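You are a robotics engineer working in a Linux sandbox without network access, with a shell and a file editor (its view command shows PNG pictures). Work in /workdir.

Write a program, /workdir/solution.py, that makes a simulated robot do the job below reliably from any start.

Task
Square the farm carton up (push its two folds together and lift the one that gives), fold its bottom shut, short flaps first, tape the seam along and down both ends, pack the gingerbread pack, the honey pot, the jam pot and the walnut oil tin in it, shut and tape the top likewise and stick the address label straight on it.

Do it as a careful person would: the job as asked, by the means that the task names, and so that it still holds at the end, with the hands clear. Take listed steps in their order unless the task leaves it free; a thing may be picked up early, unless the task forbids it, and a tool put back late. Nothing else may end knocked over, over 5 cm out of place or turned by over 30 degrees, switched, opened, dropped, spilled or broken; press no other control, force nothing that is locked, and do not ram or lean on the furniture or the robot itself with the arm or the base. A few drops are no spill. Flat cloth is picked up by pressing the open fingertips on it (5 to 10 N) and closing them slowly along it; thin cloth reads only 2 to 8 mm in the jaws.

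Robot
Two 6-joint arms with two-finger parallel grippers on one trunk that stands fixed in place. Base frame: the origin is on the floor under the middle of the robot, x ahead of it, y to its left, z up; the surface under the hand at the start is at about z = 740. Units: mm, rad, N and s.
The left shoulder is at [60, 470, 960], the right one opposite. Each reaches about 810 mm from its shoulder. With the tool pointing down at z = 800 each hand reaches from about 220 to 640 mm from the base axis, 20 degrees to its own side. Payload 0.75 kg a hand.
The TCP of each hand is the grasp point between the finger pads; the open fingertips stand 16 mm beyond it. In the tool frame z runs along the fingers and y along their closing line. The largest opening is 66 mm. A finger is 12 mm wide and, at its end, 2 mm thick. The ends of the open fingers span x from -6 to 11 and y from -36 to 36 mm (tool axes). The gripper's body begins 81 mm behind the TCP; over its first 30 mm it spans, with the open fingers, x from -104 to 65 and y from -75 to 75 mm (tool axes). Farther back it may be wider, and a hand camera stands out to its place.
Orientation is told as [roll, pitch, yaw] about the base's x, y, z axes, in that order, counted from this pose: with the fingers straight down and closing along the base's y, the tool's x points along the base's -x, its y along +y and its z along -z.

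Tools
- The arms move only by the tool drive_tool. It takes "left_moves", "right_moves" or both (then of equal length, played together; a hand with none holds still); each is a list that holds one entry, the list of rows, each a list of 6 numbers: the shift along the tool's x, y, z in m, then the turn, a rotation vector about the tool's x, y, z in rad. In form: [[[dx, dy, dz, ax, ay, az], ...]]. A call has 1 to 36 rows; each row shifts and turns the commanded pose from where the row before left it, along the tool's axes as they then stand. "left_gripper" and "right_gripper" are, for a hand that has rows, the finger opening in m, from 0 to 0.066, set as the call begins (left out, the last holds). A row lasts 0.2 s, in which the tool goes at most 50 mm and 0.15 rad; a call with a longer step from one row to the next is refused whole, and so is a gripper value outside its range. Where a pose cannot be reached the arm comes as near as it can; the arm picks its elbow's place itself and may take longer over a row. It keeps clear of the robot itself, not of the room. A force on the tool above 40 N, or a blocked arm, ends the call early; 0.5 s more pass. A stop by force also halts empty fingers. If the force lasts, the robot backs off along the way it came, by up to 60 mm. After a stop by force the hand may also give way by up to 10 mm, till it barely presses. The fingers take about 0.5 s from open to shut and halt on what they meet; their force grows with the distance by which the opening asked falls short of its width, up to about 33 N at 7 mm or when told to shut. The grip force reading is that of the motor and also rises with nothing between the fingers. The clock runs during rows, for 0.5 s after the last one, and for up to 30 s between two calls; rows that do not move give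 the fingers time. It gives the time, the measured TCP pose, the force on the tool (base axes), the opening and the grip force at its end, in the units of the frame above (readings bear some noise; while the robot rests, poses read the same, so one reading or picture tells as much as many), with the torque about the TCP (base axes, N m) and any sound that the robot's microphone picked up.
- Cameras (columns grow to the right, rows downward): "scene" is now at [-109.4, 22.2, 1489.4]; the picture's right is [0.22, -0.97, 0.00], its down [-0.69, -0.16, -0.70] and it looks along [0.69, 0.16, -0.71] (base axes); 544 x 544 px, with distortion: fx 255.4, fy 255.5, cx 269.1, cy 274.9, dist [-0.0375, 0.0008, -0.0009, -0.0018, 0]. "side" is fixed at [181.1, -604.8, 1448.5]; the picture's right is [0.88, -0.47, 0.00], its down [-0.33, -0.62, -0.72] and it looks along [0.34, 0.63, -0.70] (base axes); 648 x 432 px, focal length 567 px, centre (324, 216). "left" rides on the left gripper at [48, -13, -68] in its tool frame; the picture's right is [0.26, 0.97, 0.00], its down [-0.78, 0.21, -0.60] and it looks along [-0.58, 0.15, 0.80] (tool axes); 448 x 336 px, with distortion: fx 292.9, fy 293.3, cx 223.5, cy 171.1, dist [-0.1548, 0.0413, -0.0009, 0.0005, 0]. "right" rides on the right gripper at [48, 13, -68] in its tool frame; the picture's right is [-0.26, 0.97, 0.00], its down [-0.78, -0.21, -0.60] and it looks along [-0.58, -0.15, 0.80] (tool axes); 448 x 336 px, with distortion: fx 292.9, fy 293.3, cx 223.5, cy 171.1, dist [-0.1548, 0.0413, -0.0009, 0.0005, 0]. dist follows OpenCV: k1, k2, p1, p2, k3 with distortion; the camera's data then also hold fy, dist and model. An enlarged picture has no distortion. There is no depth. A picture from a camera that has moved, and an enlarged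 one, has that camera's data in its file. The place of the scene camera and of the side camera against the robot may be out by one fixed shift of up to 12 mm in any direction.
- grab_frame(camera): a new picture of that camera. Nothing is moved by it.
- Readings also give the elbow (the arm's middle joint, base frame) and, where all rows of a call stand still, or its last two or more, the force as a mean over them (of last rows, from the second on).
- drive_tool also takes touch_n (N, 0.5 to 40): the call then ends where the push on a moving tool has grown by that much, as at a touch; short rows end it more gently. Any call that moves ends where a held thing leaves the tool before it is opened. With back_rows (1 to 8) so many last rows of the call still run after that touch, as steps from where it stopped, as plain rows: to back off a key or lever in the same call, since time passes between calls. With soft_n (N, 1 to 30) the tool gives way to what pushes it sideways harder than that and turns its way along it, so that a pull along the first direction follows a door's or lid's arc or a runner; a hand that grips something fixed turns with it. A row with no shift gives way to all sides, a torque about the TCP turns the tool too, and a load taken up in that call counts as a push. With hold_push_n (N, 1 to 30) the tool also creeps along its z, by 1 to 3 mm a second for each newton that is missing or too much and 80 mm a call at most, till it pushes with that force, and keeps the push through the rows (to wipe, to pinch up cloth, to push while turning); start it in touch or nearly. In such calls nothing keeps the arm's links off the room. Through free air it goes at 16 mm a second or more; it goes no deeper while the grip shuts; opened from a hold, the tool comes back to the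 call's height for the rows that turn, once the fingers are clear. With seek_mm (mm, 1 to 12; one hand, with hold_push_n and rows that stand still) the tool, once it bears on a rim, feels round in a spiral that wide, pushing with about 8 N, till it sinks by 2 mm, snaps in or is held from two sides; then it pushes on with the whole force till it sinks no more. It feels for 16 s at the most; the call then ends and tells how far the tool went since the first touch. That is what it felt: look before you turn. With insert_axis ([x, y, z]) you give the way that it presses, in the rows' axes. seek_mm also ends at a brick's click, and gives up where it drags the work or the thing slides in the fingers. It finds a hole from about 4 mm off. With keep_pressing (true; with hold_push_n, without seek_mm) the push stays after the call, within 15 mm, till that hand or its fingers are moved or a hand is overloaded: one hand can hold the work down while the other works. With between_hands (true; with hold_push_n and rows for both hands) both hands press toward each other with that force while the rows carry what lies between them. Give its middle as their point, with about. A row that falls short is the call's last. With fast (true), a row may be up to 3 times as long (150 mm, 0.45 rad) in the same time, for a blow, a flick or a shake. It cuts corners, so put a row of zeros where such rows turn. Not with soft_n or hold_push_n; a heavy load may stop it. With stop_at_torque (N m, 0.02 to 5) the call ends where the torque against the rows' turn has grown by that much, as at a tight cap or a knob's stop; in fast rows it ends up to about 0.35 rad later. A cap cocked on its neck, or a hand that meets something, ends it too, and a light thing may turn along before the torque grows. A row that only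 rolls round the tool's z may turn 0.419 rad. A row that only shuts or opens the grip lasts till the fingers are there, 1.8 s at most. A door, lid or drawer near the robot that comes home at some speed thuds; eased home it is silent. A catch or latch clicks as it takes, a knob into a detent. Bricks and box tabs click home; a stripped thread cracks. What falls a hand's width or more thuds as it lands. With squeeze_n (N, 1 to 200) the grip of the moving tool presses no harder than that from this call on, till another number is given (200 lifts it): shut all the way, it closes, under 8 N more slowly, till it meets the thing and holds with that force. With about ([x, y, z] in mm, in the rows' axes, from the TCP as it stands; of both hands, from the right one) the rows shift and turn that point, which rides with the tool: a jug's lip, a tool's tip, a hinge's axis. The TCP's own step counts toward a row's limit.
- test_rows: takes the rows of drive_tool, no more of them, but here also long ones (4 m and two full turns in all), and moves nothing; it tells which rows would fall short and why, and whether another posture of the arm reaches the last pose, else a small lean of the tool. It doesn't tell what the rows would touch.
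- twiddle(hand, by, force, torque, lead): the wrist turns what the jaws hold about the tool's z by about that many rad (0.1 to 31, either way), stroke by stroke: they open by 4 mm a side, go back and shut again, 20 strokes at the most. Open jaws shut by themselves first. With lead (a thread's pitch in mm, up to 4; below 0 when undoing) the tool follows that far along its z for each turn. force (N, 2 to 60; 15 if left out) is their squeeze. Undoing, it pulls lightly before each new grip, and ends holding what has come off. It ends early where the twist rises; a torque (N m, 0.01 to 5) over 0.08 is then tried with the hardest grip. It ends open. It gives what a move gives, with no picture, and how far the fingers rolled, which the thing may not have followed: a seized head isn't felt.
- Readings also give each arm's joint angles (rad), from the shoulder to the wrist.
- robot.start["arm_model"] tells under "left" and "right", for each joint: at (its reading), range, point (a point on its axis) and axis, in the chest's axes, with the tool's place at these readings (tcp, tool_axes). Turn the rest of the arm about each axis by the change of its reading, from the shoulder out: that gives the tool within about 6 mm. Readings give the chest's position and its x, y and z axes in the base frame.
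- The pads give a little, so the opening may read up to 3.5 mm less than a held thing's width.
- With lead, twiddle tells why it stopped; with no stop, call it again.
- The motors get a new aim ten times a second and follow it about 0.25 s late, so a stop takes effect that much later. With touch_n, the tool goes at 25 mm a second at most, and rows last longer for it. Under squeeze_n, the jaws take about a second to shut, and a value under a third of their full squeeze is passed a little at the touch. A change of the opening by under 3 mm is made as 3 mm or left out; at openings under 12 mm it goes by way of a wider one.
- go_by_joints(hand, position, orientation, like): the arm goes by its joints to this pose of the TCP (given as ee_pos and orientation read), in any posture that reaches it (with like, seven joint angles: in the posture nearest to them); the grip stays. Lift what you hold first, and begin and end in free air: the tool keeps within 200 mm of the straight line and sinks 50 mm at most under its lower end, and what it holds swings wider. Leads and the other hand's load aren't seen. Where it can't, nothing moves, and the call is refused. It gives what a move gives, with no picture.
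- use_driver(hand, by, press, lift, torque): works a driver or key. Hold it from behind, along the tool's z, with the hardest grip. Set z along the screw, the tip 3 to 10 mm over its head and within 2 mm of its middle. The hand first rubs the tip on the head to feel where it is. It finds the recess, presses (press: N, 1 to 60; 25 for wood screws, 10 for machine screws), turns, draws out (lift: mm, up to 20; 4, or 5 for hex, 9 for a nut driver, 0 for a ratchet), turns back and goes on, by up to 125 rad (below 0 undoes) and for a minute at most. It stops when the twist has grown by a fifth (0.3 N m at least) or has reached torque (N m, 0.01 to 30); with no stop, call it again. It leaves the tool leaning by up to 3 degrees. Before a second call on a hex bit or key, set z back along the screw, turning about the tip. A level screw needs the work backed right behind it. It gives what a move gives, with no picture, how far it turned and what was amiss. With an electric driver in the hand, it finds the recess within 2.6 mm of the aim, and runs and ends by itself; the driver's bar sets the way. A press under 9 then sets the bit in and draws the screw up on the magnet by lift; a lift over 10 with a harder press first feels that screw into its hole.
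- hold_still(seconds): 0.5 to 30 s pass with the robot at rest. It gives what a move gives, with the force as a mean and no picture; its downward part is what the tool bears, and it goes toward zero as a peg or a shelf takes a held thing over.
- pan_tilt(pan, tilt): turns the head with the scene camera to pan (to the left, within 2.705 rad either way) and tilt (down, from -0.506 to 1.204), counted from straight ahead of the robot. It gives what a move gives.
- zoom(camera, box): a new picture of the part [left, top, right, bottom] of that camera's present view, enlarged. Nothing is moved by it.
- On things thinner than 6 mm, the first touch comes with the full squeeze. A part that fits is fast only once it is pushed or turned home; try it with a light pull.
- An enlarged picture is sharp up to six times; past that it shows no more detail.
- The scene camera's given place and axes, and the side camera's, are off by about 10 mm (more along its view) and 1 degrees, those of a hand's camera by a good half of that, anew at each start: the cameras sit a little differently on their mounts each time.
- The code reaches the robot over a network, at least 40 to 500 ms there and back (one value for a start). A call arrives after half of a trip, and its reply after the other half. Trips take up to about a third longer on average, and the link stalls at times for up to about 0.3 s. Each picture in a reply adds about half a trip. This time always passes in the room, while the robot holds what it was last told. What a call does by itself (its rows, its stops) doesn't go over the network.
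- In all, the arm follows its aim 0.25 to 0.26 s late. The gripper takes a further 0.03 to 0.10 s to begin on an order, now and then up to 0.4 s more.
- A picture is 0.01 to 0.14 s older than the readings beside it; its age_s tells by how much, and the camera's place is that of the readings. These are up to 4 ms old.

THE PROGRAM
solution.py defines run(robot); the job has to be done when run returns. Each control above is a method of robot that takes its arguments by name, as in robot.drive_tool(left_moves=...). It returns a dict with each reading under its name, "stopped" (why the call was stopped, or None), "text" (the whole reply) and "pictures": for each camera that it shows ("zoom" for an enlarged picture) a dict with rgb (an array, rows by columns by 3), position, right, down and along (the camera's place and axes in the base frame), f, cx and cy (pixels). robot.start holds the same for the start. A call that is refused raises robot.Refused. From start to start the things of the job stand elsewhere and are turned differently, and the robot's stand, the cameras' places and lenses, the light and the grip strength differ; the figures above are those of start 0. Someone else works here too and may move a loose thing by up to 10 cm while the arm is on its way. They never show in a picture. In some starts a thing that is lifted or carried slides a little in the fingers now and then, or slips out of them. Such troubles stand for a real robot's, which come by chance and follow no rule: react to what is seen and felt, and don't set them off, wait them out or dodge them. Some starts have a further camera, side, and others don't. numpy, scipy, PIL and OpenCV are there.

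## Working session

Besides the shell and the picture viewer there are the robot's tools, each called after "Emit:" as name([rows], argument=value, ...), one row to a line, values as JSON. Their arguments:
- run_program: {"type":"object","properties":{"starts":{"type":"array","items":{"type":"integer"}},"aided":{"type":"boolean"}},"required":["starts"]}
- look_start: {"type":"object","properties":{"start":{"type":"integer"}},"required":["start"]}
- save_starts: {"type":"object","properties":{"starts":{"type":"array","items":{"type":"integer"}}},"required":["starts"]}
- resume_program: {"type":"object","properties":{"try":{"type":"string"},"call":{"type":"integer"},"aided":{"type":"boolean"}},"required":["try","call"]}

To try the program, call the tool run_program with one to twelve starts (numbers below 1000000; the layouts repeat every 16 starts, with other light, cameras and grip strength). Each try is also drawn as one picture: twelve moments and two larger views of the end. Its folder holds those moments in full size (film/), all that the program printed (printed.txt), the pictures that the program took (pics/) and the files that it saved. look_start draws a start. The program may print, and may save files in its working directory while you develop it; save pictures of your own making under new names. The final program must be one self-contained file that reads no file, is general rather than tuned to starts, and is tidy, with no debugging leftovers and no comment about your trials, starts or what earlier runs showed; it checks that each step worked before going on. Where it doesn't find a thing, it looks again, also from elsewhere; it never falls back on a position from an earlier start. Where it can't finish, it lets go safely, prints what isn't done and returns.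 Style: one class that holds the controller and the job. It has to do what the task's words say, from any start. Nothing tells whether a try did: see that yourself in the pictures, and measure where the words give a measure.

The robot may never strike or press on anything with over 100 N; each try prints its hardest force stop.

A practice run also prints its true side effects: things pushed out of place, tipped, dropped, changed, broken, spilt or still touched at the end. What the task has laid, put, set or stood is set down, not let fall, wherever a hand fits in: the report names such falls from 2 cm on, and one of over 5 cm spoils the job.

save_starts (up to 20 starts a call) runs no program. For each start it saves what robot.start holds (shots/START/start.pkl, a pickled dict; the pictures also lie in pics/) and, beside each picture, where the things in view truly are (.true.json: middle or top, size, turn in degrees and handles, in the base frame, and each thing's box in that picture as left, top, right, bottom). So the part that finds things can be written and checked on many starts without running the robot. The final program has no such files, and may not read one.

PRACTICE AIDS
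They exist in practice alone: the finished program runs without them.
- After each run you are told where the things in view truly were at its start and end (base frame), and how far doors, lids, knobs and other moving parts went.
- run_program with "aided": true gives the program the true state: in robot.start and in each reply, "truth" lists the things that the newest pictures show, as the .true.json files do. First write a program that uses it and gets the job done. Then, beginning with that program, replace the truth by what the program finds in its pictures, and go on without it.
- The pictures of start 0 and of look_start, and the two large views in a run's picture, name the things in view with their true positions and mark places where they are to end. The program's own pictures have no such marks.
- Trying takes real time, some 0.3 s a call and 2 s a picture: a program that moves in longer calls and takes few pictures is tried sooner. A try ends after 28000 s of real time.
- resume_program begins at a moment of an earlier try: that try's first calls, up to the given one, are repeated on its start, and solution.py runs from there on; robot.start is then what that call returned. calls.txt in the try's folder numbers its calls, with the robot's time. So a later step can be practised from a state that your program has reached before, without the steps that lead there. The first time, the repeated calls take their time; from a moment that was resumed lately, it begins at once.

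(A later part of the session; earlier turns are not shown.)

View /workdir/tmp/m.png

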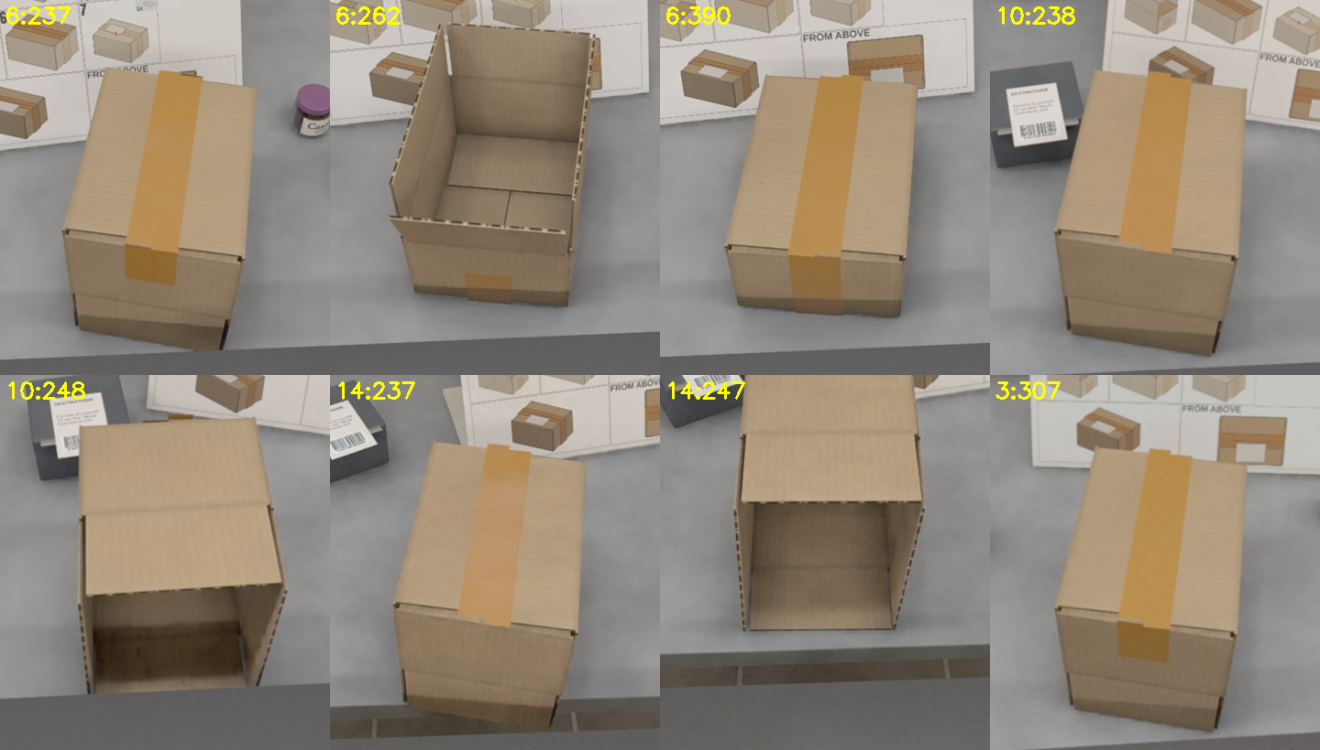

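```bash
cd /workdir; wc -l sol/*.py; cat sol/a_head.py sol/m_control.py
```

```text
  196 sol/a_head.py
  106 sol/b_see.py
  115 sol/c_find.py
   71 sol/c_fold.py
   50 sol/d_room.py
  143 sol/m_control.py
   84 sol/n_calibrate.py
   40 sol/n_watch.py
  216 sol/o_clear.py
  239 sol/p_square.py
   70 sol/r_tape.py
   99 sol/s_pack.py
   37 sol/t_label.py
   26 sol/y_job.py
 1492 total
"""Squares up the farm carton, shuts and tapes it, packs it and sticks the label on.

Poses are 4 x 4 matrices in the base frame; lengths are in mm, angles in degrees, joints in rad.
"""
import itertools
from collections import namedtuple
from contextlib import suppress

import cv2
import numpy as np
from scipy.optimize import least_squares, minimize
from scipy.spatial.transform import Rotation

SIDE = {"left": 1, "right": -1}
OTHER = {"left": "right", "right": "left"}
TABLE, HOVER, CARRY, DRAG, LANDING = 740.0, 150.0, 985.0, 6, 275.0

# The arm.
UPPER_ARM, FOREARM, HAND, ELBOW_BEND = 305.9, 300.0, 199.8, 0.196
JOINT_LOW = np.array([-3.054, -1.815, 0.035, -3.054, -1.833, -3.054])
JOINT_HIGH = np.array([3.054, 1.222, 3.107, 3.054, 2.199, 3.054])
JOINT_FRICTION = np.array([5.0, 10.5, 9.0, 6.0, 6.5, 5.0]) / 1000       # rad
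FRICTION_BY_TORQUE = np.array([0, 1.2, 0, 0, 0, 0]) / 1000              # rad per N m
SAG_BY_OWN_WEIGHT = np.array([0, 3.2, 1.7, 0, 0, 0]) / 1000             # rad per N m
SAG_BY_LOAD = np.array([0, 5.0, 1.5, 23.0, 9.0, 60.0]) / 1000           # rad per N m

# How far the readings may be off: for each arm its six joints (degrees), its foot's place (mm) and tilt,
# then the scene camera's place and aim. The waist is off together with the forearm's roll.
ERROR_SPREAD = np.diag([0.25, 0.4, 0.4, 4, 1.2, 2.5, 3.5, 3.5, 1, 0.35, 0.35] * 2 + [10, 10, 15, 0.8, 0.8, 0.8])
ERROR_SPREAD[[0, 11], [3, 14]] = -1.28
ARM_ERRORS, CAMERA_ERRORS = {"left": slice(0, 11), "right": slice(11, 22)}, slice(22, 28)

# Poses (x, y, z, lean, pitch, yaw) in which a hand shows its fingertips to the scene camera.
SHOWING = ((250, 150, 870, 30, 20, 0), (430, -60, 870, 60, 0, -50), (250, 150, 870, 60, -20, -50),
           (250, 150, 1100, 60, -20, -50), (250, -60, 870, 60, -20, -50), (250, 40, 1100, 30, 0, -50),
           (250, 260, 870, 0, 20, -50), (430, 260, 1100, 60, 20, -50), (250, -60, 1100, 30, 45, 0),
           (340, 260, 870, -30, 45, -50))
USUAL_POSTURE = (0.8, 0, 2, 0, 1, 0.8)

# The carton: half length and half width between the creases, wall height, flap length.
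LONG, WIDE, WALL, FLAP = 110.0, 80.0, 111.0, 80.0

# The lying tape gun: its grasp and its nose from the roller, and its weight (kg) with its place in the tool frame.
GUN_GRASP, GUN_NOSE, GUN_LOAD = (-196, 33, 0), (12, 0, -29), (0.45, (-55, 10, 45))


class Failed(Exception):
    """A step of the job could not be done."""


class Stopped(Failed):
    """A move ended early, by force or because a held thing slipped."""


def shift(x=0.0, y=0.0, z=0.0):
    pose = np.eye(4)
    pose[:3, 3] = x, y, z
    return pose


def turn(axis, degrees):
    i, j = {"x": (1, 2), "y": (2, 0), "z": (0, 1)}[axis]
    pose = np.eye(4)
    pose[i, i] = pose[j, j] = np.cos(np.radians(degrees))
    pose[j, i] = np.sin(np.radians(degrees))
    pose[i, j] = -pose[j, i]
    return pose


def place(x, y, z=TABLE, yaw=0.0):
    return shift(x, y, z) @ turn("z", yaw)


def at_height(pose, z):
    return shift(z=z - pose[2, 3]) @ pose


def yaw_of(pose):
    return np.degrees(np.arctan2(pose[1, 0], pose[0, 0]))


def wrap(degrees, period=360.0):
    return (degrees + period / 2) % period - period / 2


def sin(degrees):
    return np.sin(np.radians(degrees))


def cos(degrees):
    return np.cos(np.radians(degrees))


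def apply(pose, points):
    return np.asarray(points, float) @ pose[:3, :3].T + pose[:3, 3]


def rotation_vector(pose):
    return Rotation.from_matrix(pose[:3, :3]).as_rotvec()


def blend(a, b, share):
    """The pose that lies by this share of the way from a to b."""
    pose = shift(*(a[:3, 3] + share * (b[:3, 3] - a[:3, 3])))
    pose[:3, :3] = a[:3, :3] @ Rotation.from_rotvec(share * rotation_vector(inv(a) @ b)).as_matrix()
    return pose


inv = np.linalg.inv
DOWN = np.diag([-1.0, 1.0, -1.0, 1.0])      # fingers down, closing along y, TCP at the origin
TIP = DOWN @ shift(z=-16)                   # the same with the fingertips at the origin
GUN_ROLLER = shift(141, -50, 29)            # from the middle of the lying gun

# The things to pack, in their order: the hand, the size, the squeeze (N), the hand's pitch and the place on the
# carton's floor. The hand is too wide to reach the far end upright, so the pack is set there on its near edge.
FLOOR, TAPE_SPOT, BOX_SPOT = 8.0, place(345, -60, TABLE, -12), place(348, 6, TABLE, -10)
GOODS = {
    "gingerbread pack": ("left", (120, 48, 42), 5, 0, shift(40, -3) @ turn("y", -20) @ shift(24) @ turn("z", 90)),
    "honey pot": ("right", (52, 52, 58), 200, 8, shift(2, 30) @ turn("z", -90)),
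    "jam pot": ("right", (52, 52, 58), 200, -4, shift(2, -30) @ turn("z", -90)),
    "walnut oil tin": ("left", (48, 30, 69), 200, 25, shift(-64)),
}


def arm_frames(hand, joints):
    """The frames after each of the six joints, and the tool pose."""
    a = np.degrees(joints) * [-SIDE[hand], 1, 1, -SIDE[hand], 1, -SIDE[hand]]
    links = (shift(60, 470 * SIDE[hand], 960), shift(),
             shift(UPPER_ARM * np.sin(ELBOW_BEND), 0, UPPER_ARM * np.cos(ELBOW_BEND)),
             shift(z=FOREARM), shift(), shift())
    frames = [np.eye(4)]
    for link, axis, angle in zip(links, "zyyzyz", a):
        frames.append(frames[-1] @ link @ turn(axis, angle))
    return np.array(frames[1:]), frames[-1] @ shift(z=HAND)


def solve_arm(hand, pose, near, margin=0.04):
    """The joint angles for a tool pose that lie nearest to `near`, or None."""
    mirror = -SIDE[hand]
    wrist = pose[:3, 3] - HAND * pose[:3, 2] - (60, 470 * SIDE[hand], 960)
    cosine = (wrist @ wrist - UPPER_ARM ** 2 - FOREARM ** 2) / (2 * UPPER_ARM * FOREARM)
    if abs(cosine) > 0.985:
        return None
    bend = np.arccos(cosine)
    lean = (np.arctan2(np.hypot(*wrist[:2]), wrist[2])
            - np.arctan2(FOREARM * np.sin(bend), UPPER_ARM + FOREARM * np.cos(bend)))
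    swing = np.arctan2(wrist[1], wrist[0])
    rest = (turn("z", np.degrees(swing)) @ turn("y", np.degrees(lean + bend))).T @ pose
    found = [np.array([mirror * swing, lean - ELBOW_BEND, bend + ELBOW_BEND,
                       mirror * np.arctan2(s * rest[1, 2], s * rest[0, 2]),
                       s * np.arccos(np.clip(rest[2, 2], -1, 1)),
                       mirror * np.arctan2(s * rest[2, 1], -s * rest[2, 0])]) for s in (1, -1)]
    found = [q for q in found if np.all(q > JOINT_LOW + margin) and np.all(q < JOINT_HIGH - margin)]
    return min(found, key=lambda q: np.abs(q - near).sum(), default=None)


def arm_errors(errors, hand):
    """The offsets of the joints, and how the whole arm is displaced."""
    errors, shoulder = errors[ARM_ERRORS[hand]], shift(60, 470 * SIDE[hand], 960)
    tilt = shoulder @ turn("x", errors[9]) @ turn("y", errors[10]) @ shift(*-shoulder[:3, 3])
    return np.radians(errors[:6]), shift(*errors[6:9]) @ tilt


def true_tool(errors, hand, joints):
    """The tool pose at these joint readings."""
    offsets, foot = arm_errors(errors, hand)
    return foot @ arm_frames(hand, joints + offsets)[1]


def true_view(errors, picture):
    """A picture of the scene camera with the pose that it was truly taken from."""
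    moved, turned = np.split(errors[CAMERA_ERRORS], 2)
    pose = shift(*(picture["position"] + moved))
    axes = np.column_stack([picture["right"], picture["down"], picture["along"]])
    pose[:3, :3] = cv2.Rodrigues(np.radians(turned))[0] @ axes
    return dict(picture, pose=pose)


def weight_torques(hand, joints, load):
    """The joint torques from the arm's own weight and from a load (kg, place in the tool frame)."""
    frames, tool = arm_frames(hand, joints)
    points = frames[:, :3, 3]
    axes = np.array([frame[:3, i] * (-SIDE[hand] if i == 2 else 1)
                     for frame, i in zip(frames, (2, 1, 1, 2, 1, 2))])

    def torques(mass, centre, carriers):
        torque = np.sum(axes * np.cross(centre - points, (0, 0, -9.81e-3 * mass)), axis=1)
        return torque * (np.arange(6) < carriers)

    own = (torques(0.79, 0.3 * points[1] + 0.7 * points[2], 2)
           + torques(0.73, 0.38 * points[2] + 0.62 * points[3], 3)
           + torques(0.85, apply(tool, (-10, 0, -105)), 6))
    return own, torques(load[0], apply(tool, load[1]), 6)


NO_LOAD = (0.0, (0, 0, 0))


class CartonPacker:
    """The controller of both arms and the job."""

    def __init__(self, robot):
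        self.robot = robot
        self.reading = dict(robot.start)
        self.heard = []
        self.errors = np.zeros(len(ERROR_SPREAD))
        self.grey = np.ones(3, np.float32)
        self.things = {"platform": place(0, 0)}
        self.load = {hand: NO_LOAD for hand in SIDE}
        self.aim, self.sent, self.joints, self.heading = {}, {}, {}, {}
        self.take_measured()

    # ---------------------------------------------------------------- moving

    def call(self, control, **arguments):
        reply = getattr(self.robot, control)(**arguments)
        self.reading.update(reply)
        self.heard += [line for line in reply["text"].splitlines() if line.startswith("heard")]
        return reply

    def pose(self, hand):
        return true_tool(self.errors, hand, self.measured_joints(hand))

    def measured_joints(self, hand):
        return np.delete(self.reading[hand + "_joint angles"], 2)

    def width(self, hand):
        return self.reading[hand + "_width"]

    def force(self, hand):
        return np.linalg.norm(self.reading[hand + "_wrist_force"])

    def solve(self, hand, pose, near=None, margin=0.04):
        """The joint readings at which the tool truly has this pose, or None."""
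        offsets, foot = arm_errors(self.errors, hand)
        joints = solve_arm(hand, inv(foot) @ pose, offsets + (self.joints[hand] if near is None else near), margin)
        return None if joints is None else joints - offsets

    def command_for(self, hand, joints, heading):
        """The pose to command so that the soft joints, moving in `heading`, come to `joints`."""
        own, carried = weight_torques(hand, joints, self.load[hand])
        friction = JOINT_FRICTION + FRICTION_BY_TORQUE * np.abs(own + carried)
        sag = SAG_BY_OWN_WEIGHT * own + SAG_BY_LOAD * carried
        return arm_frames(hand, np.clip(joints + heading * friction - sag, JOINT_LOW, JOINT_HIGH))[1]

    def swing(self, hand, pose, near=None):
        """Goes by the joints through free air, which also makes the commanded pose known."""
        joints = self.solve(hand, pose, near)
        if joints is None:
            raise Failed(f"the {hand} hand can't reach a pose")
        heading = np.clip((joints - self.joints[hand]) / 0.05, -1, 1)
        sent = self.command_for(hand, joints, heading)
        reply = self.call("go_by_joints", hand=hand, position=sent[:3, 3].tolist(),
                          orientation=Rotation.from_matrix((sent @ DOWN)[:3, :3]).as_euler("xyz").tolist(),
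                          like=np.insert(joints, 2, 0).tolist())
        self.aim[hand], self.sent[hand], self.joints[hand], self.heading[hand] = pose, sent, joints, heading
        if reply["stopped"]:
            self.take_measured()
            raise Stopped(f"the {hand} hand met something on its way")

    def flip_wrist(self, hand, point, pose, near):
        """Goes through the straight wrist to its other posture, keeping `point` (tool frame) on its way."""
        first, last = self.joints[hand], self.solve(hand, pose, near)
        if last is None:
            raise Failed(f"the {hand} hand can't reach a pose")
        start, end = apply(self.aim[hand], point), apply(pose, point)
        path = []
        for share in np.linspace(0, 1, 21)[1:]:
            joints, goal = first + share * (last - first), start + share * (end - start)
            joints[:3] = least_squares(
                lambda arm: apply(true_tool(self.errors, hand, np.r_[arm, joints[3:]]), point) - goal, joints[:3]).x
            path.append(true_tool(self.errors, hand, joints))
        return self.move(**{hand: path}, step=45)

    def take_measured(self):
        for hand in SIDE:
            self.joints[hand], self.heading[hand] = self.measured_joints(hand), np.zeros(6)
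            self.aim[hand], self.sent[hand] = self.pose(hand), arm_frames(hand, self.joints[hand])[1]

    def sample(self, paths, step):
        """Cuts the hands' paths, which are played together, into the poses of single rows."""
        count = max(len(path) for path in paths.values())
        poses = {hand: [self.aim[hand]] for hand in paths}
        for i in range(count):
            legs = {hand: (poses[hand][-1], path[min(i, len(path) - 1)]) for hand, path in paths.items()}
            rows = max(max(np.linalg.norm(b[:3, 3] - a[:3, 3]) / step,
                           np.linalg.norm(rotation_vector(inv(a) @ b)) / np.clip(step / 120, 0, max(0.1, step / 350)))
                       for a, b in legs.values())
            rows = max(1, int(np.ceil(rows - 0.01)))
            for hand, (a, b) in legs.items():
                poses[hand] += [blend(a, b, (k + 1) / rows) for k in range(rows)]
        return {hand: samples[1:] for hand, samples in poses.items()}

    def plan_rows(self, hand, poses):
        """For each pose the state that the hand is in once it is there."""
        joints, heading, states = self.joints[hand], self.heading[hand], []
        for pose in poses:
            after = self.solve(hand, pose, joints)
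            if after is None or np.abs(after - joints).max() > 1.2:
                raise Failed(f"the {hand} hand can't reach {pose[:3, 3].round()}")
            heading = np.clip(heading + (after - joints) / 0.004, -1, 1)
            joints = after
            states.append((pose, self.command_for(hand, joints, heading), joints, heading))
        return states

    def move(self, left=None, right=None, step=30.0, grip=None, wait=0, may_stop=False, **options):
        """Moves through a pose or a list of poses, `step` mm a row. False if it was stopped."""
        paths = {hand: path if isinstance(path, list) else [path]
                 for hand, path in (("left", left), ("right", right)) if path is not None}
        states = {hand: self.plan_rows(hand, poses + poses[-1:] * wait)
                  for hand, poses in self.sample(paths, step).items()}
        rows = {hand: [] for hand in paths}
        for now in zip(*states.values()):
            legs = [(self.sent[hand], state[1]) for hand, state in zip(paths, now)]
            parts = 1 + int(max(max(np.linalg.norm(b[:3, 3] - a[:3, 3]) / 49,
                                    np.linalg.norm(rotation_vector(inv(a) @ b)) / 0.147) for a, b in legs))
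            for hand, state, (a, b) in zip(paths, now, legs):
                for k in range(parts):
                    change = inv(blend(a, b, k / parts)) @ blend(a, b, (k + 1) / parts)
                    rows[hand].append([*(change[:3, 3] / 1000).tolist(), *rotation_vector(change).tolist()])
                self.aim[hand], self.sent[hand], self.joints[hand], self.heading[hand] = state
        options.update({hand + "_gripper": opening / 1000 for hand, opening in (grip or {}).items()})
        for first in range(0, len(next(iter(rows.values()))), 36):
            reply = self.call("drive_tool", **options,
                              **{hand + "_moves": [rows[hand][first:first + 36]] for hand in paths})
            if reply["stopped"] or any("out of reach" in key for key in reply):
                self.take_measured()
                if may_stop:
                    return False
                raise Stopped(reply["stopped"] or "a pose was out of reach")
        return True

    def both(self, poses_of, **options):
        """Moves both hands; `poses_of` gives a hand's path from its side, +1 or -1."""
        return self.move(poses_of(1), poses_of(-1), **options)

    def grip(self, left=None, right=None, wait=3, **options):
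        openings = {hand: opening for hand, opening in (("left", left), ("right", right)) if opening is not None}
        return self.move(**{hand: self.aim[hand] for hand in openings}, grip=openings, wait=wait, **options)
```

```bash
cd /workdir; cat sol/r_tape.py sol/s_pack.py sol/t_label.py sol/y_job.py
```

```text
    # ---------------------------------------------------------------- the tape gun

    def gun_handle(self, gun, raised=0.0):
        """The upright hand at the handle of the gun, which is raised by this angle about its nose."""
        handle = apply(gun @ shift(*GUN_NOSE) @ turn("y", raised), np.subtract(GUN_GRASP, GUN_NOSE))
        return place(*handle, yaw_of(gun)) @ DOWN

    def take_gun(self, gun):
        """Lifts the gun by its handle. It tips in the fingers till the handle rests against the hand."""
        self.swing("right", shift(z=HOVER) @ self.gun_handle(gun), USUAL_POSTURE)
        self.move(right=shift(z=60) @ self.gun_handle(gun), grip={"right": 56})
        self.move(right=shift(z=-3) @ self.gun_handle(gun), step=12)
        self.grip(right=0, wait=4)
        self.load["right"] = GUN_LOAD
        self.move(right=[self.gun_handle(gun, raised) for raised in range(0, 46, 5)], step=14)
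        self.move(right=shift(z=80) @ self.aim["right"], step=20)
        self.gun_grip = shift(-11) @ shift(*GUN_GRASP) @ turn("y", -38) @ DOWN

    def gun_pose(self, top, x, z, steep, y=0.0):
        """The tool pose with the roller at (x, z) over the seam and the gun raised by `steep`."""
        return top @ shift(x, y, z) @ turn("y", steep) @ turn("x", 90) @ self.gun_grip

    def roll(self, top, *path, **options):
        return self.move(right=[self.gun_pose(top, *at) for at in path], **options)

    def lay_tape(self, top):
        """Rolls up the far wall, along the seam and down the near wall. The aim lies inside the carton."""
        self.roll(top, (132, -45, 88), step=12)
        self.roll(top, (100, -45, 89), step=5, wait=1)
        self.roll(top, (100, -2, 89), (112, 12, 86), (110, 20, 84), (101, 12, 82), (94, 1, 80), step=5)
        self.roll(top, (-15, 1, 80), step=8)
        self.move(left=self.seam_pose(top, 30), step=12)
        self.move(left=[self.flap_pose(top, 1, -75, 90, 20, 35), self.flap_pose(top, 1, -40, 90, 28, 25),
                        self.flap_pose(top, 1, -40, 90, 28, -12)], grip={"left": 0}, step=14)
        self.roll(top, (-12, 38, 78), (-5, 42, 68), step=12)
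        self.flip_wrist("right", inv(self.gun_grip)[:3, 3], self.gun_pose(top, 0, 42, 38), (1.5, -0.2, 2, 1.9, -0.5, 0.4))
        self.roll(top, (10, 25, 38), (10, -14, 38), step=6)
        self.roll(top, (-105, -14, 38), step=8)
        self.roll(top, (-122, -10, 38), (-136, -10, 38), (-126, -12, 38), (-94, -8, 38), step=5)
        self.roll(top, (-94, -42, 38), step=6, wait=1)
        self.roll(top, (-128, -36, 38), (-150, -12, 38), (-160, 60, 38), (-100, 110, 45), step=14)

    def put_gun_back(self, gun):
        self.flip_wrist("right", (0, 0, 0), place(330, -330, 1120, 45) @ turn("y", -10) @ DOWN, (0.5, -0.5, 2, 0, 1, 0))
        self.move(right=shift(z=90) @ self.gun_handle(gun, 41))
        self.move(right=shift(z=20) @ self.gun_handle(gun, 41), step=18)
        self.move(right=[self.gun_handle(gun, raised) for raised in range(41, 0, -5)] + [shift(z=-4) @ self.gun_handle(gun)],
                  step=9, wait=1)
        self.load["right"] = NO_LOAD
        self.grip(right=50)
        self.move(right=[shift(z=z) @ self.gun_handle(gun) for z in (50, HOVER)], step=16)

    def tape(self):
        """Tapes the upper face, which the left hand keeps shut."""
        top = self.upper_face()
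        gun = self.find("tape gun") @ GUN_ROLLER
        self.take_gun(gun)
        lay = self.things.pop("tape gun")
        rise = 932 - top[2, 3]
        self.roll(top, (160, 40 + 0.6 * rise, 45, -260), (150, 25 + 0.3 * rise, 70, -140), (135, 25, 80, -70),
                  step=25, wait=1)
        self.see_gun()
        self.roll(top, (135, 20, 80), step=16)
        self.lay_tape(top)
        self.put_gun_back(gun)
        self.things["tape gun"] = lay
        self.move(left=[shift(z=40) @ self.aim["left"], shift(y=200, z=100) @ self.aim["left"]])
        self.park(*SIDE)
        self.see_carton()

    # ---------------------------------------------------------------- turning over and packing

    def tip_over(self, box, spot):
        """Takes the carton between the fingertips of both hands and lays it on its far end at `spot`."""
        def tips(middle, side, roll, gap=0.0):
            return middle @ turn("y", roll - 20) @ shift(y=side * (WIDE + 4 + gap)) @ turn("x", -side * 52) @ TIP

        first, last = box @ shift(-28, 0, 123), spot @ shift(-13, 0, 142)
        for hand, side in SIDE.items():
            self.swing(hand, shift(z=130) @ tips(first, side, 15, 70), (0.7, 0.3, 2.1, 1.45, 0.6, -0.5))
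        self.both(lambda s: tips(first, s, 0, 25), grip={"left": 0, "right": 0}, step=22)
        self.both(lambda s: tips(first, s, 0), step=6)
        way = [(shift(z=lift) @ blend(first, last, min(1, roll / 60)), roll) for lift, roll in
               ((0, 0), (0, 0), (30, 3), (65, 20), (75, 40), (70, 60), (50, 75), (10, 75), (-6, 75))]
        self.both(lambda s: [tips(middle, s, roll) for middle, roll in way], step=14, wait=1,
                  between_hands=True, hold_push_n=10)
        self.both(lambda s: tips(last, s, 75, 35), step=8)
        self.both(lambda s: shift(z=110) @ tips(last, s, 30, 80))

    def turn_upright(self, lying, spot):
        """Takes the carton, lying on its end, by the long top flaps and stands it on its taped bottom."""
        middle = lying @ shift(-113, 0, 114)
        self.stand_up(middle, middle, WIDE + 2, (169, 116), spot, WALL + FLAP)

    def splay_long_flaps(self, box):
        """Bends both long flaps outward till they lie level. They spring back half way and leave room for a hand."""
        def inner_tip(side, angle, radius, gap=0.0):
            y, z = WIDE + radius * sin(angle) - gap * cos(angle), WALL + 3 + radius * cos(angle) + gap * sin(angle)
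            return box @ shift(0, side * (y + 34), z) @ TIP

        for hand, side in SIDE.items():
            self.swing(hand, inner_tip(side, 0, 125, 14), USUAL_POSTURE)
        self.both(lambda s: inner_tip(s, 0, 58, 14), grip={"left": 66, "right": 66}, step=18)
        self.both(lambda s: [inner_tip(s, angle, 58) for angle in range(0, 101, 10)], step=9, wait=1)
        self.both(lambda s: [inner_tip(s, *at) for at in ((70, 60), (45, 62, 8), (20, 130))], step=16)

    def way_in(self, name, box):
        """The hand's poses beside the carton, over it, and where it sets the thing down inside."""
        hand, _, _, pitch, spot = GOODS[name]
        grasp = box @ shift(z=FLOOR) @ spot @ self.holds(name, [pitch])[0]
        side, (x, y, z) = SIDE[hand], grasp[:3, 3]
        return [shift(x, y + side * out, CARRY) @ turn("x", -side * 14) @ shift(-x, -y, -z) @ grasp
                for out in (230, 15)] + [grasp]

    def packing_holds(self, name, pose, box, room=5):
        """The holds by which a thing can be brought from `pose` into the carton, the best first."""
        way = self.way_in(name, box)
        holds = [(self.grasp_room(name, pose @ hold), hold) for hold in self.holds(name, [GOODS[name][3]])]
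        holds.sort(key=lambda pair: 10 * np.linalg.norm(rotation_vector(inv(pose @ pair[1]) @ way[0])) - min(20, pair[0]))
        return [hold for free, hold in holds
                if free > room and self.can_follow(GOODS[name][0], [pose @ hold, at_height(pose @ hold, CARRY)] + way)]

    def pack(self, name, box):
        """Brings a thing in over the long flap on its side, sets it down and leaves the same way."""
        hand, (beside, above, grasp) = GOODS[name][0], self.way_in(name, box)
        self.pick(name, lambda pose: self.packing_holds(name, pose, box)[0])
        self.move(**{hand: [at_height(self.aim[hand], CARRY), beside, above]})
        self.move(**{hand: shift(z=105) @ grasp}, step=16)
        self.set_down(hand, grasp)
        clear = grasp @ shift(z=-26)
        self.move(**{hand: [clear, shift(z=70) @ clear, above, beside]}, step=20)
        del self.things[name]

    # ---------------------------------------------------------------- the top

    def shut_top(self, top):
        """Folds the short flaps in, traps both with the right hand's open fingers, and shuts the long ones."""
        rim = top @ turn("z", 90) @ shift(z=-4)

        def left(y, z):
            return self.short_flap_tip(rim, 1, 25, 0, y, z, 40) @ turn("z", 180)

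        def right(y, z, opening=44):
            """The far fingertip is at (y, z)."""
            return rim @ shift(-40, opening / 2 + 2 - y, z) @ turn("y", -max(0, z) / 6) @ turn("z", 180) @ TIP

        def long_flap(side, *path):
            return [self.flap_pose(top, side, -55 - 20 * side, *at, pitch=12 - 8 * side) for at in path]

        self.swing("left", left(150, 125))
        self.swing("right", right(134, 125))
        self.move(left(140, 68), right(134, 68), grip={"left": 0, "right": 44}, step=12)
        self.move([left(*at) for at in ((114, 68), (90, 66), (70, 52), (62, 30), (62, 2), (66, -15))],
                  [right(*at) for at in ((114, 68), (90, 64), (70, 52), (58, 30), (54, 0), (50, -27))], step=9)
        self.move(right=right(30, -29), step=8)
        self.move(right=right(35, -29, 66), grip={"right": 66}, wait=2)
        self.move(left=[left(75, 10), left(140, 110)], step=15)
        self.move(left=long_flap(1, (-45, 150, 10)))
        self.move(left=long_flap(1, (-70, 90, 0), (-72, 62, 0)), step=14)
        self.move(left=long_flap(1, *((angle, 58, 4) for angle in (-50, -30, -10, 10, 30, 45))), step=9)
        self.move(right=right(2, -24, 0), grip={"right": 0}, wait=1)
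        self.move(right=shift(y=-15, z=130) @ self.aim["right"], step=16)
        self.move(left=long_flap(1, (55, 56, 4), (70, 54, 2), (90, 52, 0), (90, 52, -14)), step=9)
        self.swing("right", long_flap(-1, (-45, 150, 10))[0])
        self.move(right=long_flap(-1, (-70, 90, 0), (-72, 62, 0)), step=14)
        self.move(right=long_flap(-1, *((angle, 58, 6) for angle in (-50, -30, -10, 10, 30)),
                                  (55, 55, 4), (70, 50, 2), (90, 44, -7)), step=9)
        self.hold_seam(top)

    # ---------------------------------------------------------------- the label

    def label_tips(self, frame, x, z, tilt=30.0):
        """The left hand, nearly level and closing up and down, with its fingertips at (x, z)."""
        return frame @ shift(x, 0, z) @ turn("y", tilt - 90) @ turn("z", 90) @ TIP

    def take_label(self):
        """Pinches the end of the label that stands out over the feeder and peels it off."""
        edge = self.find("label") @ shift(-50, 0, 75)
        self.swing("left", self.label_tips(edge, -40, 90), USUAL_POSTURE)
        self.move(left=self.label_tips(edge, -25, 0), grip={"left": 24})
        self.move(left=self.label_tips(edge, 11, 0), step=8, wait=1)
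        self.grip(left=0)
        self.move(left=[self.label_tips(edge, 10, 6), self.label_tips(edge, -20, 25)], step=6)
        self.move(left=self.label_tips(edge, -60, 80), step=12)

    def lay_label(self, spot):
        """Touches the label's free end down first, lays it along and presses it on with the right hand."""
        def dab(x, y, z):
            return spot @ shift(x, y, z) @ turn("x", 25) @ turn("z", -90) @ TIP

        self.move(left=[shift(z=70) @ self.aim["left"], self.label_tips(spot, -14, 110)])
        self.move(left=self.label_tips(spot, -14, 56), step=8)
        self.move(left=[self.label_tips(spot, *at) for at in ((-23, 40), (-28, 24), (-30, 8, 28))], step=5, wait=1)
        self.swing("right", dab(30, -6, 90), USUAL_POSTURE)
        self.move(right=dab(30, 0, 15), grip={"right": 0})
        self.move(right=dab(30, 0, -7), step=5, wait=1)
        self.grip(left=16)
        self.move(left=self.label_tips(spot, -66, 12, 28), step=6)
        self.move(left=[self.label_tips(spot, -100, 80, 28), shift(y=200) @ self.label_tips(spot, -60, 160, 50)])
        self.move(right=dab(30, 0, 14), step=12)
        for x, y in ((0, 0), (-38, 0), (-38, 21), (0, 21), (38, 21), (38, -21), (0, -21), (-38, -21)):
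            self.move(right=[dab(x, y, 14), dab(x, y, 5), dab(x, y, -6)], step=9, wait=1)
            self.move(right=dab(x, y, 14), step=12)
        self.move(right=dab(0, -80, 120))
        self.park(*SIDE)

    # ---------------------------------------------------------------- the job

    def turn_over(self):
        self.tip_over(self.carton.pose, place(400, -30))
        self.park(*SIDE)
        self.turn_upright(self.see_carton(posture="on its end", pose=place(400, -30), flaps=OPEN), BOX_SPOT)
        self.park(*SIDE)
        self.see_carton(posture="upright", pose=BOX_SPOT)

    def pack_all(self):
        self.splay_long_flaps(self.carton.pose)
        for name in GOODS:
            self.park(*SIDE)
            self.pack(name, self.see_carton(flaps=SPLAYED))
        self.park(*SIDE)
        self.see_carton()

    def close_top(self):
        self.shut_top(self.upper_face())
        self.see_carton(flaps=SHUT)

    def stick_label(self):
        spot = self.upper_face() @ shift(0, 36, 1.5)
        self.take_label()
        self.lay_label(spot)
```

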